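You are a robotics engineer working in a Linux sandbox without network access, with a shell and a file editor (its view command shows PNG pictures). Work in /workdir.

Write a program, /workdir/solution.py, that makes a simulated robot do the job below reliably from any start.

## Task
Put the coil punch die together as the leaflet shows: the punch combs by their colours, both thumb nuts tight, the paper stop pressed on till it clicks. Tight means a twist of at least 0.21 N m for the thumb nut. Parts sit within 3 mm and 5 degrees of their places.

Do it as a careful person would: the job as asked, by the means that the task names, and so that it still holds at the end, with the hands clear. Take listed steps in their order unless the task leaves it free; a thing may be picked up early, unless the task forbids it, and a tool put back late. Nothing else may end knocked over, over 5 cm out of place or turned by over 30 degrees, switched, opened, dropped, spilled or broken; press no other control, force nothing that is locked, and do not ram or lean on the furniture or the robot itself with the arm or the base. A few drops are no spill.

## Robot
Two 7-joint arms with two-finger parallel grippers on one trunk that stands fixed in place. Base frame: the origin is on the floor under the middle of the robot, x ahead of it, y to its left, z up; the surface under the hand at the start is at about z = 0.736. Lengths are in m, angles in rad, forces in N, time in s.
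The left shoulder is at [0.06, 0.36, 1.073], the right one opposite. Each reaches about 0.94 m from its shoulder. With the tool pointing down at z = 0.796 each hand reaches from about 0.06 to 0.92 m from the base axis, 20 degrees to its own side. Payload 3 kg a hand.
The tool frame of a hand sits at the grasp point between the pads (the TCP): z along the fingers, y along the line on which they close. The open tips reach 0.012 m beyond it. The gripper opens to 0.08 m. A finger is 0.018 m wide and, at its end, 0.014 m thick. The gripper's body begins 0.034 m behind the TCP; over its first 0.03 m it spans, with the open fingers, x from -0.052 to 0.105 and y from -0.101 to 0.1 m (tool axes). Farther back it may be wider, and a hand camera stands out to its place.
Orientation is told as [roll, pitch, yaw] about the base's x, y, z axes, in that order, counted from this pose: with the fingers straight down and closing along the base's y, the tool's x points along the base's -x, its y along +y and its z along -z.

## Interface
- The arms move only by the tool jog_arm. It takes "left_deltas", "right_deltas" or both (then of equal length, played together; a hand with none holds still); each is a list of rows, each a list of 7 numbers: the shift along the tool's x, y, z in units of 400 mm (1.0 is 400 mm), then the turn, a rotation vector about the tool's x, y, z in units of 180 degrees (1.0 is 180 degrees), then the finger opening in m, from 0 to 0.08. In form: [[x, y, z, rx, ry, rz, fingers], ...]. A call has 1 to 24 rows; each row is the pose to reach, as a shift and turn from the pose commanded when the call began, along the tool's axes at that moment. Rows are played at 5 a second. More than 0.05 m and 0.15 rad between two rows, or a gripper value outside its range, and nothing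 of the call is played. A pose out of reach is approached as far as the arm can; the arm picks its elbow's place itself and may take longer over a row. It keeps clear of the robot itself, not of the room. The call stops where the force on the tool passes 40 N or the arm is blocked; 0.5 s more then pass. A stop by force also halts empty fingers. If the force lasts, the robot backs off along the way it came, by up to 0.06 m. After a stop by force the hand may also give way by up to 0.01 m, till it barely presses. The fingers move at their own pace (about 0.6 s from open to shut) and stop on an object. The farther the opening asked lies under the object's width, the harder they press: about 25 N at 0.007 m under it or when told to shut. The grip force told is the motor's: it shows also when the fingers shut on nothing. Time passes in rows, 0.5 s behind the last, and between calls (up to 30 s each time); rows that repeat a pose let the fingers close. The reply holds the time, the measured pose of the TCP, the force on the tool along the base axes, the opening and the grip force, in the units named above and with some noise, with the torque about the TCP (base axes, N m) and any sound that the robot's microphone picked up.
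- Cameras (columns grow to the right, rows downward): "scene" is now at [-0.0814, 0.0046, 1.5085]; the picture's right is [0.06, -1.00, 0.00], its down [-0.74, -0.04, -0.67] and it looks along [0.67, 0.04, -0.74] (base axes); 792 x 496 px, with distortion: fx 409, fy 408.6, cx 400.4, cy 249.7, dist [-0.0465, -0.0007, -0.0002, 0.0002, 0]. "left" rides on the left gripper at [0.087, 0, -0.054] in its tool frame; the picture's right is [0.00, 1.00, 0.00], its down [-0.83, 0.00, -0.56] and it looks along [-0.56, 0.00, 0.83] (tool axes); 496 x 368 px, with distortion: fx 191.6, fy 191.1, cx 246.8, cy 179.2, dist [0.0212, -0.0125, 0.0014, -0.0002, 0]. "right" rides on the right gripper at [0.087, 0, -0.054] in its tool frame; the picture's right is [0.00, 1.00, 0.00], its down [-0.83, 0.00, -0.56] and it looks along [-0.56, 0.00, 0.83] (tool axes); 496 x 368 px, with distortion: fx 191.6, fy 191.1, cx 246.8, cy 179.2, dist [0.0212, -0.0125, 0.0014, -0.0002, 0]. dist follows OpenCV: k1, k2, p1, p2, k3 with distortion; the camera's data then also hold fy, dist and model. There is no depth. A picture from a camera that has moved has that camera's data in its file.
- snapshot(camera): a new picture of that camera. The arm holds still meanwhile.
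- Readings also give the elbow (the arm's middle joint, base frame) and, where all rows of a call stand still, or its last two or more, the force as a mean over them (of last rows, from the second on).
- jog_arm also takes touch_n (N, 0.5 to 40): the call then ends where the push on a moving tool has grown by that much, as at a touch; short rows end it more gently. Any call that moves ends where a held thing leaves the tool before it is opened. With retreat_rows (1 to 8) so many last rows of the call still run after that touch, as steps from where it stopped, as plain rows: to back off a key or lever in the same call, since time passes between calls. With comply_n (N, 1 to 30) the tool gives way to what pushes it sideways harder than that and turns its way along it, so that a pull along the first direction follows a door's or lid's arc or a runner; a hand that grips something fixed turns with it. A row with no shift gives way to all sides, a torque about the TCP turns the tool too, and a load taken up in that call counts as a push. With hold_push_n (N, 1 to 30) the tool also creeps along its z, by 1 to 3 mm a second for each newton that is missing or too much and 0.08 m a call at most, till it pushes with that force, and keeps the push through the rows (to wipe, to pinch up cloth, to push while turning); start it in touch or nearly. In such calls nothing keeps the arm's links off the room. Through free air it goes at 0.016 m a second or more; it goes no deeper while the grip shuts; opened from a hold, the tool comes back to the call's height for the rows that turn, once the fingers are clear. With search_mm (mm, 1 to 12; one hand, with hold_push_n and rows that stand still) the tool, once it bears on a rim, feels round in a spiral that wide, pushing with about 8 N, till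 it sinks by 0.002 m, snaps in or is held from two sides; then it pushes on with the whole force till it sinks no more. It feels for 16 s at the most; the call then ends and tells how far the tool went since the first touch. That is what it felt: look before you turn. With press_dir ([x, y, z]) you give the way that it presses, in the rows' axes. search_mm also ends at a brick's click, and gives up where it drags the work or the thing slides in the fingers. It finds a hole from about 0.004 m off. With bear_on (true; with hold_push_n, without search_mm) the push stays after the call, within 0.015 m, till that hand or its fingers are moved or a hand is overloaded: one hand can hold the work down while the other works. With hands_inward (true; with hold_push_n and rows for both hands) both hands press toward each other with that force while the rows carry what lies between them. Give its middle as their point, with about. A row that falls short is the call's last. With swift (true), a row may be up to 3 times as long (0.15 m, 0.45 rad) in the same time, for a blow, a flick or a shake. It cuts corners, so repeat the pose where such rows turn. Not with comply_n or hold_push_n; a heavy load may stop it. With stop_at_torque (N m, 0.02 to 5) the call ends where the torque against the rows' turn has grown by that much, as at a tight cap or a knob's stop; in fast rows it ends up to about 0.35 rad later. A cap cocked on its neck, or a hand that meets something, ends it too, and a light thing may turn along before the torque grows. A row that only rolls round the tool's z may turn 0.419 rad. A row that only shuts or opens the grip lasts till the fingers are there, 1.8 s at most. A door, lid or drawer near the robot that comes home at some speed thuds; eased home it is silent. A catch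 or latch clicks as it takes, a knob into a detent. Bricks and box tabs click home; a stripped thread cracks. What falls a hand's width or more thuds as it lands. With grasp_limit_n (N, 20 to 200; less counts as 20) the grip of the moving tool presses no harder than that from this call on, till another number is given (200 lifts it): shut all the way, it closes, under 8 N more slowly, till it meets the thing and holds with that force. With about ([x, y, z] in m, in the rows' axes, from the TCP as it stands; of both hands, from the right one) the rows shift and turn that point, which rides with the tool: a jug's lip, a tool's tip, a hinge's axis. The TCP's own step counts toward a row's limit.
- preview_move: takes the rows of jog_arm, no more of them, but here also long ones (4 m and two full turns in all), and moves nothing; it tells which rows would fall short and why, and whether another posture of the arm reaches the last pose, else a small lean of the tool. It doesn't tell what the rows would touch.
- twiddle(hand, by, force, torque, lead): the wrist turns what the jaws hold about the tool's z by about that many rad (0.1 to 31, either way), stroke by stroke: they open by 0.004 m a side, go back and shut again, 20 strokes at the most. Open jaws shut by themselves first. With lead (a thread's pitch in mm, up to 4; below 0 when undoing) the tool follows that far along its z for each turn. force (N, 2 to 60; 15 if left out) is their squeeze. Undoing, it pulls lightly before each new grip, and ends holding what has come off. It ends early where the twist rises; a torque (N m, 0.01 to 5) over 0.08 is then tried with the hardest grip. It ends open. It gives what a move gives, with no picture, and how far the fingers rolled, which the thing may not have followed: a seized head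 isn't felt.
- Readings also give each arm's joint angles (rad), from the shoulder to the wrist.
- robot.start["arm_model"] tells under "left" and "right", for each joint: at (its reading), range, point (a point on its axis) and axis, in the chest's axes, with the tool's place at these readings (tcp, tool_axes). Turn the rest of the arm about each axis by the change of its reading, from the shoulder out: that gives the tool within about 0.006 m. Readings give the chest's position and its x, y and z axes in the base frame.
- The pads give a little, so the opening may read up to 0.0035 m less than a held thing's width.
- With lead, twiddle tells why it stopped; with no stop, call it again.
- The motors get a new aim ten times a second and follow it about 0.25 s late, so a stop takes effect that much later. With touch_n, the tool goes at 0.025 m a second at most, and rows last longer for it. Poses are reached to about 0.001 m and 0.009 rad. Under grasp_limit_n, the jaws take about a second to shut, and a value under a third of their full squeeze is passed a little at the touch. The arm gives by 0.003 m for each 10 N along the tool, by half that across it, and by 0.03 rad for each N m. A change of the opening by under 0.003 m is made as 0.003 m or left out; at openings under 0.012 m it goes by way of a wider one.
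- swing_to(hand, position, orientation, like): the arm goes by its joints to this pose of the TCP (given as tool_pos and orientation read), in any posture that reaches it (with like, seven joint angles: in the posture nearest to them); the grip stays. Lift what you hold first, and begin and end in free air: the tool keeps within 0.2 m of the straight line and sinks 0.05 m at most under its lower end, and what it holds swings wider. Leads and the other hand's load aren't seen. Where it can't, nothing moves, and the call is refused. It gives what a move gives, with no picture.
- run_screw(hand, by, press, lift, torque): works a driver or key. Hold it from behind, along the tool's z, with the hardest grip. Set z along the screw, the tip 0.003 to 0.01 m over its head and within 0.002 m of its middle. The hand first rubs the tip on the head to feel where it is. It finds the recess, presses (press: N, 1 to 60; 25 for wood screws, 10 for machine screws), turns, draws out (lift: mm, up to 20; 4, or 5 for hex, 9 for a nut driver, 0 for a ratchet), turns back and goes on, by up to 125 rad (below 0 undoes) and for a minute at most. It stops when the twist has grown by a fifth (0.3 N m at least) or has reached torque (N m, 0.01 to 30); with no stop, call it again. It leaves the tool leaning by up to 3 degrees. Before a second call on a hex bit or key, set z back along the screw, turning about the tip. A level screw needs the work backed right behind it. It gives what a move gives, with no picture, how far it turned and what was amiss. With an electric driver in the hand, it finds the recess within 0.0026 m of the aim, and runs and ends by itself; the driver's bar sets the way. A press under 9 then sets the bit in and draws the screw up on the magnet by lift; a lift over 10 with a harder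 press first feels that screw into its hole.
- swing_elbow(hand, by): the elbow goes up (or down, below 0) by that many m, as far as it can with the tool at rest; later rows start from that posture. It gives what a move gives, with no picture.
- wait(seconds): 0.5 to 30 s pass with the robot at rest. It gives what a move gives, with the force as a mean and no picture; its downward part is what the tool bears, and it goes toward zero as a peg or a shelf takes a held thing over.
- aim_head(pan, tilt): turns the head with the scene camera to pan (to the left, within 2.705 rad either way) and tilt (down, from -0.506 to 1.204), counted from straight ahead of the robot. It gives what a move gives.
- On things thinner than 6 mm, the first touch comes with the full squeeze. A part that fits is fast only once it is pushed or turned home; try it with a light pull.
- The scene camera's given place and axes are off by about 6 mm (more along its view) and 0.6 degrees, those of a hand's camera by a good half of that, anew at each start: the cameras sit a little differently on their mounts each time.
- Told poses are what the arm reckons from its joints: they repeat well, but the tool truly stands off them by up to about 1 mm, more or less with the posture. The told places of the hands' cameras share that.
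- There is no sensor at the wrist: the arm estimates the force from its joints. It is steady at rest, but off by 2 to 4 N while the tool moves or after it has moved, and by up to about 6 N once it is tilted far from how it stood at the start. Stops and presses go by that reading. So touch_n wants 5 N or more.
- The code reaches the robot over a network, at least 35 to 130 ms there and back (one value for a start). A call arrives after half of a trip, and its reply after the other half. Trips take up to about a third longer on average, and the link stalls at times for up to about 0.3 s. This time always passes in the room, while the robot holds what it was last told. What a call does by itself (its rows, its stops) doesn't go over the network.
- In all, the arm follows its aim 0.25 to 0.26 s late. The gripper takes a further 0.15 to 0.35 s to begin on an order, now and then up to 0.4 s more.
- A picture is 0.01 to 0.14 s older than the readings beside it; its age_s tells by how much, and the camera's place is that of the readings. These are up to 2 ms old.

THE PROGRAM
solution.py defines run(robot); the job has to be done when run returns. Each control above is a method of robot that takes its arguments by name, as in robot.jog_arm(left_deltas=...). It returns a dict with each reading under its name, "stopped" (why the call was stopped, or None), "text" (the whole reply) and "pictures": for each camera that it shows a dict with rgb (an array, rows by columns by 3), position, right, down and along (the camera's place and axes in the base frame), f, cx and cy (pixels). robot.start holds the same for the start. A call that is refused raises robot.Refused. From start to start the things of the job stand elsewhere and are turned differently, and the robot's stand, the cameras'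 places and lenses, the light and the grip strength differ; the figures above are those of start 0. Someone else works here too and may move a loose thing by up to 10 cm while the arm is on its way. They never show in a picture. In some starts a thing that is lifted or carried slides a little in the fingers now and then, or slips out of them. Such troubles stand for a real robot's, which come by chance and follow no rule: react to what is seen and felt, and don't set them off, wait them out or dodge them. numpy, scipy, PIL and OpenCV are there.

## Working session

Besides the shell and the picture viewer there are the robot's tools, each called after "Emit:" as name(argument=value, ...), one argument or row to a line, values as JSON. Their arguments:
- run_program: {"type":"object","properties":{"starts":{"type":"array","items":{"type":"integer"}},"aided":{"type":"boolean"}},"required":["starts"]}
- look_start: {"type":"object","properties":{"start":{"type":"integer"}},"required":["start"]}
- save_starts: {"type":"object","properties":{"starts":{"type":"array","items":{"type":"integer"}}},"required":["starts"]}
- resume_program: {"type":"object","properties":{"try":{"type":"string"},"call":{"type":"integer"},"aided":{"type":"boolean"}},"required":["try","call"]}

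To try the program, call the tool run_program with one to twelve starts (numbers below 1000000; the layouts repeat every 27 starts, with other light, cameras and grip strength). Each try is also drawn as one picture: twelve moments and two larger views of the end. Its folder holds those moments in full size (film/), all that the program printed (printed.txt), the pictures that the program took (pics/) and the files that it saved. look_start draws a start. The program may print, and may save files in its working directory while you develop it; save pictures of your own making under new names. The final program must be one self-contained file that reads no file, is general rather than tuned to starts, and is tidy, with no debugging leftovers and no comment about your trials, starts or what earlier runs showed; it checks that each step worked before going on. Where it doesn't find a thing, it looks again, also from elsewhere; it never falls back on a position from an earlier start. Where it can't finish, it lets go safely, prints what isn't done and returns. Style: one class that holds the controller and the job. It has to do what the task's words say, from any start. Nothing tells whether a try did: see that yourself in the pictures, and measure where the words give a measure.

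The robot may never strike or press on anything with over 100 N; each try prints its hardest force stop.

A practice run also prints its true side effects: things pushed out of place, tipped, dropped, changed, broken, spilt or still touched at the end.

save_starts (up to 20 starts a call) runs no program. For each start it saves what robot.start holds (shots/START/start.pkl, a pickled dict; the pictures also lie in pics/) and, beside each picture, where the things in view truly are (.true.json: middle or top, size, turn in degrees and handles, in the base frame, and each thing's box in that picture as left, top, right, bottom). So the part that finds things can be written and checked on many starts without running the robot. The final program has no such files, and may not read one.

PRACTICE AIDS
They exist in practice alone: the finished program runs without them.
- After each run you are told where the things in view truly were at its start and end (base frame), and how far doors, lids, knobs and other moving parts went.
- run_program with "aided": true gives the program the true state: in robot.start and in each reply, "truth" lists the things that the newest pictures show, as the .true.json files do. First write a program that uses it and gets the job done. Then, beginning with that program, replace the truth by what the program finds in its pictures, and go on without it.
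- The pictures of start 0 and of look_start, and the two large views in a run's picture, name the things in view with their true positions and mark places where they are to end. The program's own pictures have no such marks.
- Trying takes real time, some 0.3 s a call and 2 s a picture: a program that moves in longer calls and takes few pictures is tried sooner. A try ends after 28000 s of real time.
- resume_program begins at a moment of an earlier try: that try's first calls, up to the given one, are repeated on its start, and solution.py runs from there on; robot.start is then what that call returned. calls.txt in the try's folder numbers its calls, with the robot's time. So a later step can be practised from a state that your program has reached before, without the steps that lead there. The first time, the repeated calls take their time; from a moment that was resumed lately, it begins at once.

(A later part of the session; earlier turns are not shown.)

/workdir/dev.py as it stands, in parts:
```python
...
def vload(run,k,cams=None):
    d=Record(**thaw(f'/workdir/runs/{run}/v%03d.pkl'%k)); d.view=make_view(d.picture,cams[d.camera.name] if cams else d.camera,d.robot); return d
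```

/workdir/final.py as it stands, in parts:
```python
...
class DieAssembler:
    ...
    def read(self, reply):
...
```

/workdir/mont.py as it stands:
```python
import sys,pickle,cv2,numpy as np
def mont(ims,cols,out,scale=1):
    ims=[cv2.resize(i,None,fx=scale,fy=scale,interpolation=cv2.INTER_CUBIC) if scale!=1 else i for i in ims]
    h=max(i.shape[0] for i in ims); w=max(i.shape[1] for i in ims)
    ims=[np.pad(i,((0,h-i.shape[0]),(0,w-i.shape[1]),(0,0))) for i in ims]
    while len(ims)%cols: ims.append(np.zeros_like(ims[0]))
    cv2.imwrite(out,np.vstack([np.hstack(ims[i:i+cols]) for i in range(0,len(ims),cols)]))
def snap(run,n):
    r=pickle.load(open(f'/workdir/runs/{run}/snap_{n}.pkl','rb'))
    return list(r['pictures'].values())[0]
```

```bash
cd /workdir && cat src/parts.py src/find.py
```

```text
# ---------------------------------------------------------------- the things of the job (sizes in mm, as they look)

PILLARS = (-85, 85)
AXIS = 12


def bores(x, diameter, thickness):
    return [hole((x, 0, k * thickness / 2), diameter, k) for k in (-1, 1)]


def plate_shape(thickness, pierced, colour):
    marks = [m for x in PILLARS for m in bores(x, 10.8, thickness)]
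    marks += [m for k in range(20 * pierced) for m in bores((k - 9.5) * 6.2, 4, thickness)]
    return shape([box((0, 0, 0), (203.6, 35.6, thickness))], marks, 4, kind='plate', colour=colour)


def comb_shape(length, colour):
    pins = [rod(((k - 1.5) * 6.2, 0, -9.5 - length / 2), 2.9, length + 1) for k in range(4)]
    return shape([box((0, 0, 0), (23.6, 15.6, 19.6))] + pins, kind='comb', colour=colour)


PAN_MOUTH = np.vstack([stroke((-62, y, 8.5), (62, y, 8.5), 4) for y in (-10.15, 10.15)]
                      + [stroke((x, -9, 8.5), (x, 9, 8.5), 2) for x in (-63.15, 63.15)])
PAN = shape([box((0, 0, 0), (131, 25.8, 17))], [PAN_MOUTH], 4, kind='pan', colour='orange')
DIE_PLATE = plate_shape(10, True, 'slate')
GUIDE_PLATE = plate_shape(12, True, 'gold')
TOP_BAR = plate_shape(12, False, 'steel')
COMBS = {'blue': comb_shape(21, 'blue'), 'yellow': comb_shape(23, 'yellow'), 'red': comb_shape(25, 'red')}
RING = shape([rod((0, 0, 0), 24.6, 6)], bores(0, 11.4, 6), kind='ring', colour='gold')
SLEEVE = shape([rod((0, 0, 0), 22, 20.6)], bores(0, 11.4, 20.6), kind='sleeve', colour='black')
NUT = shape([rod((0, 0, 3), 28, 11.8), rod((0, 0, -5.7), 17.5, 6.2)], bores(0, 8.5, 17.7), kind='nut', colour='steel')
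STOP = shape([rod((0, 0, 0), 20.2, 39.2)], [hole((0, 0, -19.6), 6.4, -1)], kind='stop', colour='white')

SHOE = shape([box((0, 0, 9.2), (219.7, 99.5, 13.6)), rod((-72.7, -31, 23), 5.4, 14)]
             + [s for x in PILLARS for s in (box((x + np.sign(x), AXIS, 26), (35.6, 39.6, 20)),
                                             rod((x, AXIS, 67), 10, 62), rod((x, AXIS, 105), 7.8, 14))],
             [stroke((-50, AXIS + y, 17.5), (50, AXIS + y, 17.5), 4) for y in (-16.7, 16.7)], 4,
             [rod((x, AXIS, 112.5), 7, 1) for x in PILLARS], stress=12, kind='shoe', colour='green')
PEGS = [rod((x, y, 10 + h / 2), d, h) for y in (32, 96) for x, d, h in ((-75, 9, 10), (5, 16, 12), (5, 9, 22))]
PEGS += [rod((5, y, 15), 6, 10) for y in (-32, -96)]
BOARD = shape([box((0, 0, 5), (249, 259, 10))] + [box((85, 48 * k, 24), (22, 34, 28)) for k in range(-2, 3)],
              spacing=4, unseen=PEGS, kind='board', colour='wood')
SLOTS = np.array([box((85, 48 * k, 26), (10, 30, 32)) for k in range(-2, 3)])
RACK = shape([box((0, 0, 5), (238.5, 198.5, 10))] + [box((0, y, 16), (220, 9.5, 12)) for y in (-55, 55)], spacing=4,
             kind='rack', colour='wood')
LEAFLET = shape([box((0, 0, 5), (1, 420, 297), turn(Y, 0.5) @ frame((0, 0, 0.1485)))], spacing=8,
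                unseen=[box((112, 0, 30), (150, 424, 60))], kind='leaflet', colour='white')


def seat(name, form, x, z, entry, drop=0, y=AXIS):
    """A part's place on the shoe. It meets what guides it at entry above that, and may be let go at drop above it."""
    return Record(name=name, form=form, T=frame(np.array([x, y, z]) * MM), entry=entry * MM, drop=drop * MM)


STEPS = [[seat('chip pan', PAN, 0, 25.7, 20, 1)], [seat('die plate', DIE_PLATE, 0, 41.8, 76)],
         [seat('spacer ring', RING, x, 50, 66, 30) for x in PILLARS], [seat('guide plate', GUIDE_PLATE, 0, 58.8, 60)],
         [seat(f'{colour} comb', COMBS[colour], 24.8 * k, 74.7, 25 - 2 * abs(k), 12)
          for k, colour in enumerate(('blue', 'yellow', 'red', 'yellow', 'blue'), -2)],
         [seat('sleeve', SLEEVE, x, 75, 48, 12) for x in PILLARS], [seat('top bar', TOP_BAR, 0, 91.8, 27)],
         [seat('thumb nut', NUT, x, 106.7, 15, 6) for x in PILLARS],
         [seat('paper stop', STOP, -72.7, 36.3, 14, 3, -31)]]
PLACES = [place for step in STEPS for place in step]


# ---------------------------------------------------------------- finding things

ANY = (-999, -998, 998, 999)
COLOURS = {  # hue, saturation and brightness: each counts fully between its middle numbers
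    'green': ((122, 137, 153, 163), (0.15, 0.3, 1, 2), (0.1, 0.25, 0.85, 1.2)),
    'wood': ((8, 18, 44, 54), (0.22, 0.33, 0.62, 0.75), (0.2, 0.4, 9, 10)),
    'orange': ((7, 14, 25, 32), (0.48, 0.62, 1, 2), (0.15, 0.35, 9, 10)),
    'blue': ((204, 214, 240, 260), (0.3, 0.45, 1, 2), (0.15, 0.3, 9, 10)),
    'yellow': ((30, 39, 52, 65), (0.45, 0.75, 1, 2), (0.25, 0.5, 9, 10)),
    'red': ((-25, -10, 8, 15), (0.35, 0.52, 1, 2), (0.2, 0.4, 9, 10)),
    'gold': ((27, 34, 48, 60), (0.45, 0.75, 1, 2), (0.25, 0.5, 9, 10)),
    'black': (ANY, (-1, 0, 0.35, 0.55), (-1, 0, 0.33, 0.55)),
    'slate': (ANY, (-1, 0, 0.2, 0.35), (0.05, 0.15, 0.55, 0.9)),
    'steel': (ANY, (-1, 0, 0.1, 0.22), (0.35, 0.6, 9, 10)),
    'white': (ANY, (-1, 0, 0.11, 0.2), (0.55, 0.85, 9, 10))}

SEARCH = {  # in mm: the grid's step, the radius that shows the colour, the radius tried, the heights of the middle
    'leaflet': (16, 70, 200, 135, 135), 'shoe': (6, 40, 130, 9, 9), 'plate': (4, 14, 115, 5, 30),
    'pan': (4, 10, 75, 8, 30), 'comb': (3, 5, 7, 7, 36), 'ring': (3, 9, 7, 2, 13), 'sleeve': (3, 7, 7, 9, 15),
    'nut': (3, 9, 8, 5, 16), 'stop': (3, 7, 10, 9, 19)}
SWEEP = {'leaflet': (4, 40), 'shoe': (2, 100), 'plate': (1.4, 60), 'pan': (1.4, 60)}
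CLEAR_RATING = 0.55
TILE_RADIUS = 0.17
FIXTURES = ('leaflet', 'board', 'rack', 'shoe')


def likeness(view, colour):
    """A map of how much each pixel has the colour, with a second channel for where the picture is clear."""
    if colour not in view.maps:
        hsv = cv2.cvtColor(view.rgb, cv2.COLOR_RGB2HSV)
        hsv[..., 0] -= 360 * (hsv[..., 0] > 300)
        like = np.prod([np.interp(hsv[..., k], ends, (0, 1, 1, 0)) for k, ends in enumerate(COLOURS[colour])], 0)
        view.maps[colour] = np.float32(np.dstack([like * view.clear, view.clear]))
    return view.maps[colour]


def colour_votes(views, colour, P, solids, plain=None):
    """How well each point shows the colour in the pictures where none of the solids hides it.

    plain tells for an eye and its rays which of them end on a backdrop that cannot mislead.
    """
    total = np.zeros((len(P), 2), np.float32)
    for view in views:
        eye = view.T[:3, 3]
        uv, C = project(view, P)
        inside = np.flatnonzero(in_picture(view, uv, C))
        if plain is None:
            inside = inside[~hidden(solids, P[inside], eye)]
        elif len(inside):
            coarse = pixel_grid(view, 4)
            ways = rays(view, coarse).reshape(-1, 3)
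            depth = 2 * first_hits(solids, eye, eye + 2 * ways)
            depth = np.where(plain(eye, ways), depth, 0).reshape(coarse.shape[:2])
            inside = inside[norm(C[inside]) < depth[tuple(np.int32(uv[inside, ::-1] / 4 + 0.125).T)] + 3 * MM]
        total[inside] += sample(likeness(view, colour), uv[inside]) * np.minimum(0.3 / norm(C[inside]), 1)[:, None]
    return total[:, 0] / (total[:, 1] + 0.2)


def within(polygon, P):
    """How far inside a convex, anticlockwise polygon the points lie."""
    along = unit(np.roll(polygon, -1, 0) - polygon)
    inward = np.c_[-along[:, 1], along[:, 0]]
    return (P[..., :2] @ inward.T - (polygon * inward).sum(1)).min(-1)


def grid_over(region, step):
    ranges = [np.arange(low, high, step) for low, high in zip(region.min(0), region.max(0))]
    return np.stack(np.meshgrid(*ranges, indexing='ij'), -1)


def bare_table(views, known, table, region):
    """The points of the region where the pictures show the bare table top, on a 5 mm grid."""
    grid = grid_over(region, 5 * MM)
    P = np.c_[grid.reshape(-1, 2), np.full(grid.size // 2, table)]
    solids, shoe = solids_of(known), next(t for t in known if t.form is SHOE)
    near = P[np.abs(norm(P - shoe.T[:3, 3]) - 0.15) < 0.03]
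    for view in views:
        uv = project(view, near[~hidden(solids, near, view.T[:3, 3])])[0]
        tint = view.rgb / view.rgb.sum(-1, keepdims=True)
        seen = sample(tint, uv[sample(view.clear, uv) > 0.9])
        seen = seen[seen[:, 0] < 0.32]
        like = norm(tint - np.median(seen, 0)) < 0.028 if len(seen) > 80 else None
        view.maps['table'] = np.float32(np.dstack([view.clear * (like & (view.rgb.sum(-1) > 1.2)), view.clear])
                                        if like is not None else np.zeros(tint.shape[:2] + (2,)))
    return grid, colour_votes(views, 'table', P, solids).reshape(grid.shape[:2]) > 0.45


def table_outline(grid, bare):
    """The corners of the outline round all larger stretches of bare table."""
    labels = cv2.connectedComponents(cv2.morphologyEx(np.uint8(bare), cv2.MORPH_OPEN, np.ones((4, 4))))[1]
    large = np.bincount(labels.ravel()) > 150
    hull = cv2.convexHull(np.float32(grid[large[labels] & (labels > 0)]))
    return cv2.approxPolyDP(hull, 4 * MM, True)[:, 0].astype(float)


def clutter_outlines(grid, bare, known, table, region):
    """The outlines of whatever else stands on the table, besides the known things."""
    apart = widened(height_map(solids_of(known), table), 25)[cells_of(grid)] < table + MM
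    covered = cv2.morphologyEx(np.uint8(~bare & apart & (within(region, grid) > 0)), cv2.MORPH_CLOSE, np.ones((3, 3)))
    covered = cv2.morphologyEx(covered, cv2.MORPH_OPEN, np.ones((9, 9)))
    outlines = cv2.findContours(covered, cv2.RETR_EXTERNAL, cv2.CHAIN_APPROX_SIMPLE)[0]
    return [np.float32(grid[o[:, 0, 1], o[:, 0, 0]]) for o in outlines]


def colour_patches(form, views, known, table, area, count):
    """Where the thing's colour shows most: for each patch, the places where the thing's middle may be."""
    step, core, tried, lowest, highest = np.array(SEARCH[form.kind]) * MM
    solids, ledge = solids_of(known), area.ledge
    grid = grid_over(area.bounds, step)
    floor = np.where(area.includes(grid), height_map(solids, table)[cells_of(grid)], np.float32(table + 1))
    misleading = solids_of([t for t in known if t.form.kind not in FIXTURES[1:]])
    beyond = 0.15 if form.kind in ('comb', 'ring', 'pan') else 0

    def plain(eye, ways):
        ends = eye + ways * (eye[2] - table) / np.maximum(-ways[:, 2:], 0.05)
        return (within(area.top, ends) > -beyond) & ~hidden(misleading, ends, eye, -2 * MM)

    if form.kind in FIXTURES:
        levels, fits = np.array([table + lowest]), (floor < table + 0.05)[None]
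    else:
        near = np.ones((2 * round(min(form.radius, 0.06) * 0.7 / step) + 1,) * 2)
        levels = table + np.arange(lowest, ledge + (16 if form.radius < 0.05 else -6) * MM, 4 * MM)
        fits = ((levels[:, None, None] > cv2.erode(floor, np.ones((5, 5))) + MM)
                & (levels[:, None, None] < cv2.dilate(np.minimum(floor, table + ledge), near) + highest + 2 * MM))
    P = np.stack(np.broadcast_arrays(grid[..., 0], grid[..., 1], levels[:, None, None]), -1)
    if form is LEAFLET:
        yield P[fits & (P[..., 0] > 0.7)]
        return
    votes = np.zeros(fits.shape, np.float32)
    votes[fits] = colour_votes(views, form.colour, P[fits], solids, plain)
    blurred = [np.array([cv2.GaussianBlur(v, (0, 0), width / step) for v in votes])
               for width in (0.6 * core, 1.2 * form.radius)]
    worth = (blurred[0] - (form.radius < 0.05) * blurred[1]) * fits
    for _ in range(count):
        peak = np.unravel_index(worth.argmax(), worth.shape)
        if worth[peak] < 0.08:
            return
        apart = norm((P - P[peak])[..., :2])
        least = (0.3 if form.kind in FIXTURES else 0.5) * worth[peak]
        patch = (apart <= tried) & (worth > least) & (np.abs(P[..., 2] - P[peak][2]) < 9 * MM)
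        yield P[patch][np.argsort(-worth[patch])[:900]]
        worth[apart < max(tried, 1.6 * min(tried, 0.01))] = 0


def tiles_round(point, spots, middles):
    """Some of the middles, from a point outward, so that each of the spots lies near one."""
    covers, apart = norm(middles[:, None] - spots) < TILE_RADIUS, norm(spots - point)
    wanted = np.exp(-apart / TILE_RADIUS) * (apart > TILE_RADIUS)
    yield point
    while (covers & (wanted > 0)).sum(1).max() > 3:
        best = (covers @ wanted).argmax()
        wanted[covers[best]] = 0
        yield middles[best]


def orientations(form, leaning):
    """The turns in which a thing is looked for: those in which it rests on a level surface, or any."""
    if form.kind in FIXTURES + ('plate', 'pan'):
        half = np.pi if form.kind in ('plate', 'pan') else 2 * np.pi
        rolls = {'pan': (np.pi / 2, np.pi, -np.pi / 2), 'plate': (-0.25, 0.25)} if leaning else {}
        slopes = (-0.1, 0.1) * (leaning and form.kind not in FIXTURES)
        leans = [turn(X, a) for a in rolls.get(form.kind, (0,))] + [turn(Y, a) for a in slopes]
        headings = np.arange(*((-0.6, 0.6) if form.kind == 'leaflet' else (0, half)), 0.007 / form.radius)
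        return np.array([turn(Z, a) @ lean for a in headings for lean in leans])
    last = 90 if form.kind in ('ring', 'sleeve') else 180
    out = []
    for tilt in np.radians(np.arange(0, last + 1, 18 if leaning else 90)):
        spins = [0] if form.kind != 'comb' else np.arange(0, 3.1, np.pi / (9 if leaning else 2 if tilt % np.pi else 15))
        headings = np.linspace(0, 2 * np.pi, max(1, round(np.sin(tilt) * (20 if leaning else 30))), endpoint=False)
        out += [turn(Z, a) @ turn(Y, tilt) @ turn(Z, b) for a in headings for b in spins]
    return np.array(out)


def loose_belief(thing, shift=4.0):
    """A weak belief that a thing is where it was last seen; fixtures stay level."""
    if thing.form.kind in FIXTURES:
        return belief(thing.T, [5 * shift, 5 * shift, shift / 2], 0.001, 0.1)
    return belief(thing.T, shift, 0.2)


def rating(thing, views, solids):
    """How well the pictures bear a thing out, by its edges and its colour; 0 to 1."""
    body = thing.form.solids[0]
    inner = apply(thing.T, body[9:12] + (corners(body) - body[9:12]) * np.array([[[0.72]], [[0.55]]])).reshape(-1, 3)
    coloured = colour_votes(views, thing.form.colour, inner, solids).mean()
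    return edge_agreement(thing.form, thing.T, views, solids)[0] * min(1, 0.35 + coloured)


def plausibility(thing, known, table):
    """How well a loose thing could rest at its pose, neither sunk into others nor afloat; 0 to 1."""
    P = apply(thing.T, np.vstack([thing.form.hull, thing.form.edges[:200, :3]]))
    gaps = distance(solids_of(known), P).min(0, initial=1.0)
    for slots in (placed(SLOTS, t.T) for t in known if t.form is BOARD):
        gaps[distance(slots, P).min(0) < 0] = 0
    gap = np.minimum(gaps, P[:, 2] - table).min()
    return 1 / (1 + (max(-gap - 1.5 * MM, gap - 2.5 * MM, 0) / (5 * MM)) ** 2)


def hole_evidence(T, views, solids):
    """Above zero if the pictures show the paper stop's hole and groove where the pose puts them, else below."""
    total = 0.0
    for view, end in itertools.product(views, (-1, 1)):
        eye = apply(inv(T), view.T[:3, 3])
        side = np.array([apply(turn(Z, a), unit(eye * [1, 1, 0])) for a in np.linspace(-0.6, 0.6, 7)])
        face, groove = end * 19.6 * MM * Z, 10.1 * MM * side + end * 4 * MM * Z
        for mark, beside, squarely, gain in (
                (face[None], face + 7 * MM * spokes(8), end * unit(eye - face)[2], 1),
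                (groove, np.vstack([groove + 2.5 * MM * Z, groove - 2.5 * MM * Z]), norm(unit(eye)[:2]) - 0.4, 8)):
            P = apply(T, np.vstack([mark, beside]))
            uv, C = project(view, P)
            shown = in_picture(view, uv, C) & ~hidden(np.vstack([solids, view.robot]), P, view.T[:3, 3])
            if squarely > 0.15 and shown.all():
                light = sample(view.rgb, uv).mean(-1)
                darker = 1 - light[:len(mark)].mean() / light[len(mark):].mean()
                total -= end * np.clip(gain * darker - 0.15, -0.3, 0.8) * squarely * min(0.2 / norm(C[0]), 1.5)
    return total


def mouth_evidence(T, views, solids):
    """Above zero if the pictures show the pan's mouth where the pose puts it, below if on the opposite side."""
    mouth = Record(solids=PAN.solids, edges=PAN_MOUTH)
    sides = [edge_agreement(mouth, T @ turn(X, angle), views, solids) for angle in (0, np.pi)]
    return sum(sign * (share - 0.25) * count for sign, (share, count) in zip((1, -1), sides))


def best_views(views, point, solids, count):
    """The views that show most of what lies round a point."""
    around, worth = point + 8 * MM * spokes(6) + 3 * MM * Z, []
    for view in views:
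        uv, C = project(view, around)
        shown = sample(view.clear, uv) * in_picture(view, uv, C) * ~hidden(solids, around, view.T[:3, 3])
        worth.append(shown.mean() * view.focal / norm(C[0]))
    return [views[k] for k in np.argsort(worth)[::-1][:count] if worth[k] > 0]


def look_alikes(form):
    """Steps from a pose to others that are easily mistaken for it."""
    quarter = [turn(Z, k * np.pi / 2) for k in (1, 2, 3)]
    over = [turn(axis, k * np.pi / 2) for axis in (X, Y) for k in (1, -1)] + [turn(X, np.pi)]
    slid = {'plate': X * 6.2, 'pan': X * 5, 'leaflet': Y * 105}.get(form.kind)
    if slid is not None:
        return [frame(k * slid * MM) for k in (-2, -1, 1, 2)]
    if form.kind == 'comb':
        return quarter[:1] + over + [a @ quarter[0] for a in over]
    return {'shoe': quarter[1:2], 'sleeve': over[:3:2], 'ring': []}.get(form.kind, over)


def fitted(form, T, views, known, table):
    """A thing fitted to the pictures from this pose on, with its rating."""
    thing = Record(form=form, T=T, inspected=False)
    reaches = ((10, 7), (4, 3), (2, 1.5)) if form.kind in FIXTURES else ((4, 3), (2, 1.5))
    adjust([thing], [loose_belief(thing)], views, known, reaches if form.radius > 0.05 else ((3, 2, 1.5),))
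    evidence = {'stop': hole_evidence, 'pan': mouth_evidence}.get(form.kind)
    if evidence and evidence(thing.T, views, solids_of(known)) < 0:
        thing.T = thing.T @ turn(X, np.pi)
    thing.rating = rating(thing, views, solids_of(known))
    if form.kind not in FIXTURES:
        thing.rating *= plausibility(thing, known, table)
    return thing


def in_doubt(thing):
    """Whether a part wants a closer look before it is handled. Which way up stop and pan are shows only from near."""
    return not thing.inspected and thing.rating < (0.99 if thing.form.kind in ('stop', 'pan') else 0.58)


def best_rated(things):
    return max(things, key=lambda t: t.rating)


def polished(thing, views, known, table):
    """The thing in the pose that the pictures bear out best among those near it and those that look like it."""
    form, dice = thing.form, np.random.default_rng(0)
    for _ in range(4):
        poses = [thing.T @ step for step in look_alikes(form)]
        if thing.rating < CLEAR_RATING and form.kind not in FIXTURES:
            spread = np.r_[[2.5 * MM] * 3, [0.005 / form.radius] * 3]
            poses += [nudged(T, spread * dice.normal(size=6)) for T in [thing.T] * 8 + poses]
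        best = best_rated([thing] + [fitted(form, T, views, known, table) for T in poses])
        thing, gain = best, best.rating - thing.rating
        if gain < 0.02:
            break
    return thing


def likeliest(form, places, views, known, table, leaning):
    """The pose at one of these places that the pictures bear out best, as a thing with its rating."""
    turns = orientations(form, leaning) @ frame(-form.solids[0, 9:12])
    if form is not LEAFLET:
        views = best_views(views, places[0], solids_of(known), 8 if form.kind in FIXTURES else 5)
        places = places[:max(20, (250000 if leaning else 90000) // len(turns))]
    scores = sweep(form, turns, places, views, *SWEEP.get(form.kind, (1.0, 60)))
    found = []
    for _ in range(12 if leaning else 4):
        i, j = np.unravel_index(scores.argmax(), scores.shape)
        found.append(fitted(form, frame(places[i]) @ turns[j], views, known, table))
        alike = norm((turns[:, :3, :3] - turns[j, :3, :3]).reshape(-1, 9)) < min(0.02 / form.radius, 0.55)
        scores[np.ix_(norm(places - places[i]) < 2.5 * SEARCH[form.kind][0] * MM, alike)] = -1
    best = best_rated(found)
    return polished(best, views, known, table) if best.rating > (0.12 if leaning else 0.2) else best


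def wooden_slab(form, views, known, table, region):
    """The board or the rack, found by the footprint that its wood leaves on the table."""
    grid = grid_over(region, 5 * MM)
    P = np.c_[grid.reshape(-1, 2), np.full(grid.size // 2, table + 10 * MM)]
    wood, bare = (colour_votes(views, colour, P, solids_of(known)).reshape(grid.shape[:2])
                  for colour in ('wood', 'table'))
    taken = height_map(solids_of([t for t in known if t.form.kind in FIXTURES]), table)[cells_of(grid)] > table + MM
    votes = np.float32(np.where(taken, -1, wood - bare) * (within(region, grid) > 0))
    near = np.stack(np.meshgrid(*[np.arange(-42, 43) * 5 * MM] * 2, [0], indexing='ij'), -1)[:, :, 0]
    peaks = []
    for heading in np.radians(np.arange(0, 180, 4)):
        outside = (np.abs(apply(turn(Z, -heading), near))[..., :2] - form.solids[0, 12:14]).max(-1)
        kernel = np.select([outside < -0.03, outside < 0, outside < 0.02], [0.3, 1, -1], 0)
        score = cv2.filter2D(votes, -1, np.float32(kernel), borderType=cv2.BORDER_CONSTANT)
        for _ in range(2):
            place = grid[np.unravel_index(score.argmax(), score.shape)]
            peaks.append((score.max(), frame([*place, table]) @ turn(Z, heading)))
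            score[norm(grid - place) < 0.15] = -np.inf
    found = []
    for _, T in sorted(peaks, key=lambda peak: -peak[0]):
        if len(found) < 3 and all(norm((T - t.T)[:3, 3]) > 0.12 for t in found):
            close = best_views(views, T[:3, 3] + 0.03 * Z, solids_of(known), 8)
            found.append(best_rated([fitted(form, T @ turn(Z, k * np.pi / 2), close, known, table)
                                     for k in range(4 if form is BOARD else 2)]))
    return best_rated(found)


def outline_patches(form, views, known, table, area, count):
    """Where the edges of a round thing show best, whatever its colour: first standing on an end, then lying."""
    lying = [turn(Z, k * np.pi / 12) @ turn(Y, np.pi / 2) for k in range(12)]
    for turns, step in [([np.eye(4)], 2 * MM)] + [(lying, 2.5 * MM)] * (form.kind in ('stop', 'sleeve')):
        grid = grid_over(area.bounds, step)
        floor = cv2.erode(height_map(solids_of(known), table), np.ones((15, 15)))[cells_of(grid)]
        places = np.dstack([grid, floor - apply(turns[0], form.hull)[:, 2].min()])[area.includes(grid)]
        tiles, scores = np.floor(places[:, :2] / 0.08) @ [1, 100], np.zeros(len(places))
        for here in (tiles == tile for tile in np.unique(tiles)):
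            close = best_views(views, places[here].mean(0) + 0.03 * Z, solids_of(known), 5)
            scores[here] = sweep(form, np.array(turns), places[here], close, 1.0).max(1)
        for _ in range(min(count, len(places))):
            apart = norm(places - places[scores.argmax()])
            yield places[apart < 5 * MM] + form.solids[0, 9:12]
            scores[apart < 0.015] = -1


def detect(form, count, views, known, table, area):
    """The likeliest things of this shape in the area, the best first.

    An area has bounds, a test which points it includes, the table's top, and the highest ledge that may bear the thing.
    """
    patches, found = [], []

    def enough():
        return len(distinct([t for t in found if t.rating > CLEAR_RATING])) >= count

    for places in itertools.chain(colour_patches(form, views, known, table, area, count + 9),
                                  outline_patches(form, views, known, table, area, 5) if form.solids[0, 15] else ()):
        found.append(likeliest(form, places, views, known, table, False))
        patches.append(places)
        if enough():
            break
    promise = [thing.rating + 0.3 * (k <= count) for k, thing in enumerate(found)]
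    for k in np.argsort(promise)[::-1][:count + 3]:
        if form.kind not in FIXTURES and found[k].rating < CLEAR_RATING and not enough():
            found.append(likeliest(form, patches[k], views, known, table, True))
    return distinct(found)


def distinct(things):
    """The things by their rating, without those that are a second guess at the same one."""
    things = sorted(things, key=lambda t: -t.rating)
    return [t for k, t in enumerate(things)
            if all(norm(t.T[:3, 3] - o.T[:3, 3]) > max(0.017, t.form.radius / 2) for o in things[:k])]
```

```bash
cd /workdir && cat src/plan.py
```

```text
# ---------------------------------------------------------------- planning: holds, postures and paths

PAD_MIDDLE, PAD_HALF = 3 * MM, 9 * MM
PLATE_ENDS = (-68 * MM, 68 * MM)
REVERSIBLE = ('ring', 'sleeve')
PAD_CORNERS = np.vstack([corners(s) for s in finger_solids(0.02)[::3]])


def ground_of(things, table, clutter=(), clutter_height=0.055):
    """What the arms must keep clear of: height maps by their sideways margin in mm, and the tall solids."""
    solids = solids_of(things)
    heights = height_map(solids, table)
    for outline in clutter:
        cv2.fillPoly(heights, [np.stack(cells_of(outline)[::-1], -1)], table + clutter_height)
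    tall = [corners(s)[:, 2].max() > table + 0.06 for s in solids]
    return Record(table=table, tall=solids[tall], heights=heights, maps={r: widened(heights, r) for r in (1, 4, 14)})


def room(heights, poses, points):
    """For each pose, how far the lowest of the points that ride on it lies above the map."""
    gaps, points = np.empty(len(poses), np.float32), np.float32(points)
    chunk = 300000 // len(points)
    for k in range(0, len(poses), chunk):
        T = np.float32(poses[k:k + chunk])
        P = points @ T[:, :3, :3].transpose(0, 2, 1) + T[:, None, :3, 3]
        gaps[k:k + chunk] = (P[..., 2] - heights[cells_of(P)]).min(1)
    return gaps


def headroom(ground, T, points):
    """How far the points that ride on the pose lie above all that stands near them."""
    return room(ground.maps[14], np.array([frame(4 * MM * way) @ T for way in spokes(4, 0.5)]), points).min()


def raised(T, height):
    return frame(Z * height) @ T


def levelled(form, T):
    """The same pose of a round thing, spun about its own axis so that its y is level."""
    across = np.cross(Z, T[:3, 2])
    if not form.solids[0, 15] or norm(across) < 0.02:
        return T
    return frame(T[:3, 3], np.c_[np.cross(unit(across), T[:3, 2]), unit(across), T[:3, 2]])


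def symmetries(form):
    """The turns that leave a shape as it is."""
    count = 24 if form.solids[0, 15] else 2
    flips = (0, np.pi) if form.kind in REVERSIBLE else (0,)
    return np.array([turn(Z, k * 2 * np.pi / count) @ turn(Y, flip) for flip in flips for k in range(count)])


def lies_at(thing, home, aside, above):
    """Whether a thing stands straight at its home, or so far beside and above it at the most."""
    miss = inv(home) @ thing.T
    upright = abs(miss[2, 2]) if thing.form.kind in REVERSIBLE else miss[2, 2]
    in_line = 1 if thing.form.solids[0, 15] else abs(miss[0, 0])
    slack = 0.07 if miss[2, 3] < 2 * MM else 0.25
    return norm(miss[:2, 3]) < aside and -2.5 * MM < miss[2, 3] < above and min(upright, in_line) > np.cos(slack)


def faces_of(form):
    """Where the jaws can close on a shape: a frame whose y is the closing line, the width, the half sizes of the
    face that the pads meet (along x and z), and a penalty."""
    body = form.solids[0]
    half, middle = body[12:15], frame(body[9:12])
    faces = [(middle, 2 * half[1], 0 if body[15] else half[0], half[2], 0)]
    if form.kind == 'comb':
        top, tip, across = half[2], form.hull[:, 2].min(), turn(Z, np.pi / 2)
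        faces += [(across, 2 * half[0], half[1], half[2], 0.4),
                  (frame(Z * (tip - top) / 2) @ across, 21.5 * MM, 0, (-tip - top) / 2, 3)]
        faces += [(frame(Z * (top + tip) / 2) @ turn(X, a) @ turn(Y, np.pi / 2), top - tip, 0, 4 * MM, 2)
                  for a in (-np.pi / 2, np.pi / 2)]
    if form.kind == 'pan':
        faces += [(turn(X, k * np.pi / 2), 2 * half[1 + k % 2], half[0], half[2 - k % 2], 0.5) for k in (1, 2, 3)]
    return faces


def holds_of(form):
    """The ways to hold a shape: tool poses in its axes, the widths held, how poor each is, and its family."""
    long, rows = form.radius > 0.05, []
    leans = np.arange(-60, 61, 5) if long else np.arange(*(-100, 101) if form.kind in REVERSIBLE else (-180, 180), 10)
    for family, (face, lean) in enumerate(itertools.product(faces_of(form), np.radians(leans))):
        origin, width, half_u, half_w, penalty = face
        spots = np.stack(np.meshgrid(np.arange(-half_u, half_u + 1e-6, MM), 0, np.arange(MM / 2 - half_w, half_w, MM)),
                         -1).reshape(-1, 3)
        tool = turn(Y, lean) @ DOWN
        for u, w in itertools.product(np.arange(-3, 4) * (6 if long else 3) * MM,
                                      np.arange(half_w + 5.5 * MM, -half_w - 5 * MM, -1.5 * MM)):
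            if np.array([u, 0, w]) @ tool[:3, 2] > 3 * MM:
                continue
            touch = np.clip((PAD_HALF - np.abs((spots - [u, 0, w]) @ tool[:3, :3]).max(1)) / (3 * MM), 0, 1)
            extent = np.sqrt(touch.sum()) if half_u else touch.sum() * (3 if form is RING else 1)
            pose = origin @ frame([u, 0, w]) @ tool @ frame(-PAD_MIDDLE * Z)
            if extent > 4.5 and distance(form.solids, apply(pose, BODY_POINTS[::5])).min() > 6 * MM:
                lopsided = abs(touch @ spots[:, 0]) / touch.sum()
                rows.append((pose, width, penalty + 8 / extent + (2 * lopsided + abs(u)) / (30 * MM), family))
    return hold_set(rows)


def hold_set(rows):
    """Holds from rows of pose, width, cost and family. The holds of a family share one posture of the arm."""
    return Record(**dict(zip(('poses', 'widths', 'costs', 'families'), map(np.array, zip(*rows)))))


def sliding_holds(form):
    """Holds anywhere along a long part, good for sliding it but not for lifting it."""
    half, rows = form.solids[0, 12:15], []
    for family, (u, lean) in enumerate(itertools.product(np.linspace(-1, 1, 13) * (half[0] - 8 * MM),
                                                         np.radians(np.arange(-45, 46, 15)))):
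        tip = 12 * MM * np.cos(lean) + PAD_HALF * abs(np.sin(lean))
        rows += [(frame([u, 0, half[2] + tip - depth]) @ turn(Y, lean) @ DOWN, 2 * half[1],
                  abs(lean) + 10 * abs(u) + 8 * MM / depth, family) for depth in np.array([5, 7, 9]) * MM]
    return hold_set(rows)


TOWING_HOLD = hold_set([(frame(86 * MM * Z) @ DOWN, 10 * MM, 0, 0)])
TURNING_HOLD = hold_set([(frame(8 * MM * Z) @ DOWN, 38 * MM, 0, 0)])
PRESSING_HOLDS = hold_set([(turn(Y, lean) @ DOWN @ frame([np.sign(lean) * 8 * MM, 0, -12 * MM]), 0, 2 * abs(lean), k)
                           for k, lean in enumerate(np.radians(np.arange(-50, 51, 10)))])


def resting_poses(form):
    """The poses in which a part can be let go on a level surface at the origin, each with a penalty.

    Short of lying on its side, a part falls the rest of the way; that helps to turn one over that stands on its head.
    The pan is turned over by way of standing it on an end.
    """
    if form.radius > 0.05:
        turns = [(turn(Z, k * np.pi / 8), 0) for k in range(8)]
        turns += [(turn(Z, k * np.pi / 4) @ turn(Y, np.pi / 2), 2) for k in range(8) if form.kind == 'pan']
    else:
        tilts = {'comb': [(X, 90, 0.3), (Y, 90, 0.3), (X, 110, 2.5)], 'nut': [(X, 90, 1), (X, 102, 2.5)], 'ring': []}
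        turns = [(np.eye(4), 0)] * (form.kind != 'comb')
        turns += [(turn(Z, k * np.pi / 4) @ turn(axis, np.radians(tilt)), penalty)
                  for axis, tilt, penalty in tilts.get(form.kind, [(X, 90, 1)]) for k in range(8)]
    return [(raised(T, -apply(T, form.hull)[:, 2].min()), penalty) for T, penalty in turns]


def free_spots(ground, bare, region, shoulders):
    """Points of the bare table with the most room round them and within easy reach, the best first."""
    def clearance(height):
        lower = np.uint8(ground.heights < ground.table + height)
        return MM * cv2.distanceTransform(lower, cv2.DIST_L2, 5)[cells_of(bare)]

    reach = norm(bare[:, None] - shoulders[:, :2])
    worth = (3 * np.minimum(clearance(2 * MM), 0.05) + np.minimum(clearance(0.03), 0.12)
             + np.minimum(clearance(0.06), 0.2) + 4 * np.minimum(within(region, bare), 0.08)
             - 2 * np.maximum(reach.max(1) - 0.7, 0) - 2 * np.maximum(0.45 - reach.min(1), 0))
    worth[(clearance(2 * MM) < 0.03) | (within(region, bare) < 0.04)] = -np.inf
    while np.isfinite(worth.max()):
        spot = bare[worth.argmax()]
        yield np.r_[spot, ground.table]
        worth[norm(bare - spot) < 0.12] = -np.inf


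def towed(T, point, shift):
    """The poses that a heavy flat thing passes through while a point of it is pulled along by the shift."""
    if not point.any():
        return np.array([frame(share * shift) @ T for share in np.linspace(0, 1, 11)])
    poses = [T]
    for step in [shift / 10] * 10:
        arm = poses[-1][:3, :3] @ (point * [1, 1, 0])
        spin = np.cross(arm, step) / (arm @ arm + 0.08 ** 2)
        poses.append(nudged(poses[-1], np.r_[step - np.cross(spin, arm), spin]))
    return np.array(poses)


def postures(arm, ground, poses, start=None, care=1.0):
    """The easiest posture for each tool pose that keeps the links clear, and its cost (infinite without one)."""
    q, cost = np.zeros((len(poses), 7)), np.full(len(poses), np.inf)
    wrists = poses[:, :3, 3] - 0.207 * poses[:, :3, 2]
    near = np.flatnonzero(norm(wrists - arm.points[1]) < 0.83)
    seeds = [(0, 0), (0.8, -1.2), (-0.8, 1.2)]
    for seed in ([] if start is None else [start]) + [EASY_JOINTS + [0, 0, a, 0, b, 0, 0] for a, b in seeds]:
        if not len(near):
            break
        rows = np.tile(seed, (len(near), 1))
        if seed is not start:
            rest = forward(arm, rows[:1])[0][0, :3, :3].T @ poses[near, :3, :3]
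            roll = seed[6] + np.arctan2(rest[:, 1, 0] - rest[:, 0, 1], rest[:, 0, 0] + rest[:, 1, 1])
            rows[:, 6] = np.clip((roll + np.pi) % (2 * np.pi) - np.pi, arm.low[6], arm.high[6])
        found, reached = inverse(arm, poses[near], rows)
        costs = np.where(reached & (link_room(arm, ground, found) > 0.025 * (care - 1)), unease(arm, found), np.inf)
        better = costs < cost[near]
        q[near[better]], cost[near[better]] = found[better], costs[better]
        near = near[cost[near] > 0.8]
    return q, cost


def link_room(arm, ground, q):
    """How far the arm's links stay from the table, from tall things and from the robot's trunk."""
    balls = link_balls(arm, q)
    tall = distance(np.vstack([ground.tall, TRUNK]), balls.reshape(-1, 3)).min(0).reshape(len(q), -1)
    return (np.minimum(balls[..., 2] - ground.table - 0.03, tall - 0.01) - LINK_RADII).min(1)


def hand_costs(ground, poses, widths, spare, drop, care):
    """How cramped the hand is at each pose (infinite where it can't be), and by how much it must stay higher.

    The fingers need room to open by spare; a thing may be let go up to drop above its place.
    """
    cost, lift, berth = np.full(len(poses), np.inf), np.zeros(len(poses)), 4 if care == 1 else 1
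    pointing = (poses[:, 2, 2] < 0.3 - 0.1 * care) & (np.abs(poses[:, 2, 1]) < 0.6 - 0.1 * care)
    for width in np.unique(widths):
        left = np.flatnonzero(pointing & (widths == width))
        opened = finger_points(width + spare)
        tips = PAD_CORNERS + np.sign(PAD_CORNERS[:, 1:2]) * Y * (width - 0.02) / 2
        for margin, points, gap in ((1, tips, 0.8), (berth, BODY_POINTS[::9], 3), (1, finger_points(width), 0.8),
                                    (1, opened, 0.8), (berth, BODY_POINTS, 3)):
            lift[left] = np.maximum(lift[left], care * gap * MM - room(ground.maps[margin], poses[left], points))
            left = left[lift[left] <= drop]
        near_fingers = room(ground.maps[4], poses[left], opened[::2]) + lift[left] < 0
        near_body = room(ground.maps[14], poses[left], BODY_POINTS[::4]) + lift[left] < 8 * MM
        cost[left] = (0.5 * near_fingers + 0.3 * near_body + 0.7 * lift[left] / (drop + MM)
                      + 0.5 * (1 + poses[left, 2, 2]) + 2 * np.abs(poses[left, 2, 1]))
    return cost, lift


def hold_options(hands, ground, form, holds, T, spare, drop=0.0, care=1.0):
    """For each hand and each hold of a thing at pose T: the cost, the tool's pose and the arm's posture."""
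    poses = (levelled(form, T) @ symmetries(form))[:, None] @ holds.poses
    count = poses.shape[:2]
    cramped, lift = (a.reshape(count) for a in hand_costs(ground, poses.reshape(-1, 4, 4),
                                                          np.tile(holds.widths, count[0]), spare, drop, care))
    poses[..., 2, 3] += lift
    turns, which = np.nonzero(np.isfinite(cramped))
    _, first, group = np.unique(turns * 1000 + holds.families[which], return_index=True, return_inverse=True)
    free, options = poses[turns, which], {}
    for hand in hands:
        q, awkward = postures(hand.arm, ground, free[first], care=care)
        wrists = (forward(hand.arm, q)[1][:, 5] - free[first, :3, 3])[group] + free[:, :3, 3]
        awkward = np.where(norm(wrists - hand.arm.points[1]) < ARM_SPAN, awkward[group], np.inf)
        cost, rows = np.full(count, np.inf), np.zeros(count + (7,))
        cost[turns, which], rows[turns, which] = cramped[turns, which] + 0.35 * awkward, q[group]
        best = cost.argmin(0), np.arange(count[1])
        options[hand.name] = Record(costs=cost[best], poses=poses[best], postures=rows[best], lifts=lift[best])
    return options


def best_transfer(hands, holds, source, target):
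    """The cheapest way for one hand to take a thing at the source and leave it at the target, or None."""
    totals = np.array([holds.costs + source[h.name].costs + target[h.name].costs for h in hands])
    i, k = np.unravel_index(totals.argmin(), totals.shape)
    if not np.isfinite(totals[i, k]):
        return None
    start, end = source[hands[i].name], target[hands[i].name]
    return Record(hand=hands[i], cost=totals[i, k], width=holds.widths[k], hold=holds.poses[k], take=start.poses[k],
                  take_posture=start.postures[k], leave=end.poses[k], leave_posture=end.postures[k], drop=end.lifts[k])


def best_slide(hands, ground, holds, source, shift):
    """The cheapest of the holds at the source with which the hand can also move by the shift, or None."""
    ends = {}
    for hand in hands:
        start = source[hand.name]
        cramped = [hand_costs(ground, frame(share * shift) @ start.poses, holds.widths, 4 * MM, 0, 0.2)[0]
                   for share in np.arange(1, 9) / 8]
        q, reached = inverse(hand.arm, frame(shift) @ start.poses, start.postures, 0)
        ends[hand.name] = Record(costs=np.where(reached, np.max(cramped, 0), np.inf), poses=frame(shift) @ start.poses,
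                                 postures=q, lifts=start.lifts)
    return best_transfer(hands, holds, source, ends)


def slides_freely(ground, region, skin, poses):
    """Whether a thing's skin can pass through the poses without running into another or nearing the table's edge."""
    gaps, inside = room(ground.heights, poses, skin), [within(region, apply(T, skin)).min() for T in poses[[0, -1]]]
    return gaps.min() > min(gaps[0], 0) - 1.5 * MM and inside[1] > min(inside[0], 0.01) - MM


def slide_paths(ground, region, thing):
    """The ways to slide a thing, as straight legs: single legs first, then pairs; short before long.

    In its last leg a plate may be pulled by an end; its other end then swings round behind it.
    """
    form, ways = thing.form, apply(turn(Z, np.arctan2(thing.T[1, 0], thing.T[0, 0])), spokes(12))
    pulls = [(0, way) for way in ways]
    if form.kind == 'plate':
        pulls += [(end, way) for end in PLATE_ENDS for way in ways if -0.9 < np.sign(end) * way @ ways[0] < 0.1]
    skin, tips = surface_points(form.solids[:1], 5 * MM), np.outer((-1, 1), form.radius * X)
    paths, ends = [[]], [apply(thing.T, tips)]
    for _ in range(2):
        longer = []
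        for path in paths:
            start = settled(ground, form, path[-1].poses[-1]) if path else thing.T
            for end, way in pulls:
                for length in (0.015, 0.025, 0.04, 0.06, 0.085, 0.115, 0.145, 0.175)[4 if end else 0:]:
                    poses = towed(start, end * X, length * way)
                    if not slides_freely(ground, region, skin[skin[:, 0] * np.sign(end) > -0.05], poses):
                        break
                    longer.append(path + [Record(end=end, way=way, length=length, poses=poses)])
        paths = [path for path in longer if not path[-1].end]
        for path in sorted(longer, key=lambda legs: sum(leg.length for leg in legs)):
            reached = apply(path[-1].poses[-1], tips)
            if len(path) == 1 or norm(ends - reached).max(1).min() > 0.025:
                ends.append(reached)
                yield path


def settled(ground, form, T):
    """The pose in which a thing comes to lie that is left at the pose T: flat, if only the table is under it."""
    up = max((*T[:3, :3].T, *-T[:3, :3].T), key=lambda axis: axis[2])
    flat = frame(T[:3, 3], Rotation.align_vectors([Z], [up])[0].as_matrix() @ T[:3, :3])
    flat = raised(flat, ground.table - apply(flat, form.hull)[:, 2].min())
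    return flat if room(ground.heights, flat[None], surface_points(form.solids[:1], 5 * MM))[0] > -MM else T


def pose_of(station):
    return station.base.T @ station.T if station.base else station.T


def tool_pose(yaw, pitch):
    return turn(Z, yaw) @ turn(Y, pitch) @ DOWN


def near_posture(arm, T, q):
    """The posture next to q that reaches the pose, or None."""
    found, reached = inverse(arm, T[None], q[None], 0)
    return found[0] if reached[0] else None


def straightened(arm, a, b):
    """Postures in short steps from a to b along which the tool keeps to a straight line as far as it can."""
    ends = forward(arm, np.array([a, b]))[0][:, :3, 3]
    count = int(max(np.abs(b - a)[:6].max() / 0.7, abs(b[6] - a[6]) / 1.6, norm(ends[1] - ends[0]) / 0.35)) + 1
    shares = np.arange(1, count + 1)[:, None] / count
    q = a + shares * (b - a)
    poses = forward(arm, q)[0]
    poses[:, :3, 3] = ends[0] + shares * (ends[1] - ends[0])
    found, reached = inverse(arm, poses, q, 0)
    return list(np.where((reached & (np.abs(found - q).max(1) < 0.6))[:, None], found, q))


def route(arm, ground, points, start, goal, region=None):
    """Postures that lead from start to goal with the links and the points on the tool clear, or None.

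    With a region given, the tool stays over it.
    """
    def detours(q):
        T = forward(arm, q[None])[0][0]
        inward = unit((arm.points[1] - T[:3, 3]) * [1, 1, 0])
        found = [near_posture(arm, frame(up * Z + back * inward) @ T, q) for up, back in (
            (0.04, 0), (0.09, 0), (0.15, 0), (0.05, 0.08), (0.12, 0.15), (0.22, 0.1), (0.25, 0.25))]
        return [q] + [f for f in found if f is not None]

    def leg(a, b):
        if a is b:
            return []
        stops = straightened(arm, a, b)
        q = np.vstack([np.linspace(c, d, 25)[1:] for c, d in zip([a] + stops, stops)])
        poses = forward(arm, np.vstack([q, start, goal]))[0]
        if region is not None:
            inside = within(region, poses[:, :3, 3])
            if inside.min() < min(*inside[-2:], 0.13) - 0.02:
                return None
        gaps = room(ground.maps[14], poses[:-2], points)
        needed = np.minimum(np.linspace(0, 40 * MM, len(q)), np.linspace(40 * MM, 0, len(q))).clip(None, 12 * MM)
        return stops if (gaps > needed).all() and link_room(arm, ground, q[3:-3]).min() > -0.01 else None

    direct = leg(start, goal)
    if direct is not None:
        return direct
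    outs = [(q, stops) for q in detours(start) for stops in [leg(start, q)] if stops is not None]
    ins = [(q, stops) for q in detours(goal) for stops in [leg(q, goal)] if stops is not None]
    for i, j in sorted(itertools.product(range(len(outs)), range(len(ins))), key=lambda ij: (max(ij), sum(ij))):
        middle = leg(outs[i][0], ins[j][0])
        if middle is not None:
            return outs[i][1] + middle + ins[j][1]
    return None


def viewpoints(hand, ground, solids, point, distances):
    """The tool poses from which a hand's camera has the point in plain view, with their postures and costs."""
    poses, costs = [], []
    for (k, away), yaw, pitch in itertools.product(enumerate(distances), np.arange(12) * np.pi / 6, (-0.25, 0.1, 0.45)):
        camera = tool_pose(yaw, pitch) @ LENS @ turn(X, -0.2)
        camera[:3, 3] = point - away * camera[:3, 2]
        if not hidden(solids, point[None] + 4 * MM * Z, camera[:3, 3])[0]:
            poses.append(camera @ turn(X, 0.2) @ inv(LENS))
            costs.append(0.5 * k)
    poses, costs = np.reshape(poses, (-1, 4, 4)), np.array(costs)
    free = room(ground.maps[14], poses, np.vstack([BODY_POINTS[::2], finger_points(0.08)[::3]])) > 25 * MM
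    q, awkward = postures(hand.arm, ground, poses[free])
    return [Record(hand=hand, T=T, q=row, cost=cost, way=unit(apply(T, LENS[:3, 3]) - point))
            for T, row, cost in zip(poses[free], q, costs[free] + 0.3 * awkward) if np.isfinite(cost)]
```

```bash
cd /workdir && cat lg ov; ./lg 033_start205 | awk '$1>=395 && $1<=870' | cut -c1-200 | head -120
```

```text
#!/bin/bash
# usage: lg [run] ; prints the log compactly
d=${1:-$(ls -d /workdir/runs/* | tail -1)}; [ -d "$d" ] || d=$(ls -d /workdir/runs/$1 /workdir/runs/$1* 2>/dev/null| head -1)
sed -E 's/  */ /g; s/\[ /[/g; s/ \]/]/g; s/the (left|right) tool went since the first touch://; s/stopped in row [0-9]+ \((left|right) hand\)://; s/; the commanded pose is now the measured one/ (M)/' $d/log.txt
#!/usr/bin/env python
# usage: ov cols size run:k,k,k run:k ... ; montage of overlay pictures -> tmp/m.png
import sys,glob,cv2
sys.path.insert(0,'/workdir')
from mont import mont
ims=[]; S=int(sys.argv[2])
for a in sys.argv[3:]:
    r,ks=a.split(':')
    for k in ks.split(','):
        for f in sorted(glob.glob('/workdir/runs/%s/n%03d_%s*.jpg'%(r,int(k.rstrip('lpds')),k[-1] if k[-1].isalpha() else ''))):
            i=cv2.imread(f); i=cv2.resize(i,None,fx=S/max(i.shape[:2]),fy=S/max(i.shape[:2]),interpolation=cv2.INTER_AREA); cv2.putText(i,k,(2,14),0,.5,(0,255,255)); ims.append(i)
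mont(ims,int(sys.argv[1]),'/workdir/tmp/m.png')
 398 620 106 load v79 [-0. 0. -0.1] [-0. -0. -0.] r0.84 0.08 0.08 0.84 0.84
 398 620 106 route n1 in 0.22(0.22,0.26) top 0.11 
 399 622 106 DROPPED plate [0.638 0.362 0.108] 4/24
 402 626 106 SETBACK the part has slipped out of the jaws
 403 628 106 HUNT plate [0.638 0.362 0.842]
 419 649 109 found plate gold v80-83
 433 672 112 found plate gold v84-87
 450 699 115 found plate gold v88-91
 466 724 117 found plate gold v92-95
 482 747 120 found plate gold v96-99 [0.655 0.29 0.053] 0.47
 492 762 123 found plate gold v100-102
 492 762 123 found plate gold v100-102
 509 792 125 found plate gold v103-106 [0.538 0.15 0.039] 0.22
 520 806 127 found plate gold v107-109 [0.608 0.265 0.061] 0.45
 520 806 127 found plate gold v107-109 [0.608 0.265 0.061] 0.45
 521 809 128 PLAN plate gold left > seat c3.8/3.8 w36 lean -29>-20 drop 0
 528 820 128 pick v110 [0.7 0.3 0.2] [-1. -0.7 0.3] 0.09 281.00
 528 820 128 SETBACK the part is not where it was
 541 835 132 found plate gold v111-113 [0.634 0.368 0.035] 0.20
 541 835 132 found plate gold v111-113 [0.634 0.368 0.035] 0.20
 542 840 132 HUNT plate [0.609 0.265 0.795]
 558 864 137 found plate gold v114-117
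 574 890 140 found plate gold v118-121
 589 914 144 found plate gold v122-125
 604 938 147 found plate gold v126-129 [0.712 0.335 0.023] 0.23 [0.559 0.149 0.031] 0.21
 617 957 149 found plate gold v130-132
 617 957 149 found plate gold v130-132
 635 982 152 found plate gold v133-136
 651 1008 155 found plate gold v137-140 [0.563 0.456 0.052] 0.34
 664 1030 159 found plate gold v141-143
 664 1030 159 found plate gold v141-143
 686 1067 161 found plate gold v144-147
 704 1095 166 found plate gold v148-151
 721 1123 167 found plate gold v152-155
 736 1145 171 found plate gold v156-159
 751 1171 172 found plate gold v160-163
 769 1199 172 found plate gold v164-167
 784 1220 173 REFUSED swing_to it found no way there; nothing moved
 790 1230 175 found plate gold v168-171
 809 1259 179 found plate gold v172-175
 826 1289 181 found plate gold v176-179
 841 1309 184 found plate gold v180-183
 856 1334 187 found plate gold v184-187
 857 1337 187 SETBACK the part is not to be seen
 858 1338 187 HUNT plate [0.633 0.188 0.734]
```

```bash
cd /workdir && cat tmp/e1.py; cat > tmp/q1.py <<'E'
exec(open('/workdir/tmp/e1.py').read())
import cv2
from mont import mont
ims=[]
for k in (80,81,82,111,112,113):
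    v=vload('033_start205',k).view
    i=np.uint8(np.clip(v.rgb,0,1)**(1/1.0)*255)[...,::-1].copy() if v.rgb.dtype!=np.uint8 else v.rgb
    ims.append(i)
mont(ims,3,'/workdir/tmp/m.png')
E
export OMP_NUM_THREADS=1; python tmp/q1.py
```

```text
exec(open('/workdir/devrun.py').read())
def revive(run,k=None):
    ks=sorted(int(f.split('_')[-1][:-4]) for f in glob.glob(f'/workdir/runs/{run}/state_*.pkl')); k=ks[-1] if k is None else max([a for a in ks if a<=k] or ks[:1])
    d=DieAssembler.__new__(DieAssembler); d.__dict__.update(thaw(f'/workdir/runs/{run}/state_{k}.pkl')); d.holds={}; d.__dict__.setdefault('clutter',[]); d.vain_hunts=0; d.cameras=[d.head]+[h.camera for h in d.hands]; d.note=lambda *a:None
    d.cams={c.name:c for c in [d.head]+[h.camera for h in d.hands]}; d.views=lambda a,b:[vload(run,k,d.cams).view for k in range(a,b+1)]; return d
def tell(d,t): print(t.form.kind,t.form.colour,(t.T[:3,3]-d.table*Z).round(3),'z',t.T[:3,2].round(2),'x',t.T[:3,0].round(2),'r%.2f'%getattr(t,'rating',-1))
def hmap(d,c,r=130,k=2):
    g=d.ground(); i,j=cells_of(c); h=np.pad(g.heights-d.table,r)[i:i+2*r,j:j+2*r]
    return cv2.resize(cv2.applyColorMap(np.uint8(np.clip(h/.05,0,1)*255),cv2.COLORMAP_TURBO)[::-1,::-1],None,fx=k,fy=k,interpolation=0)
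```

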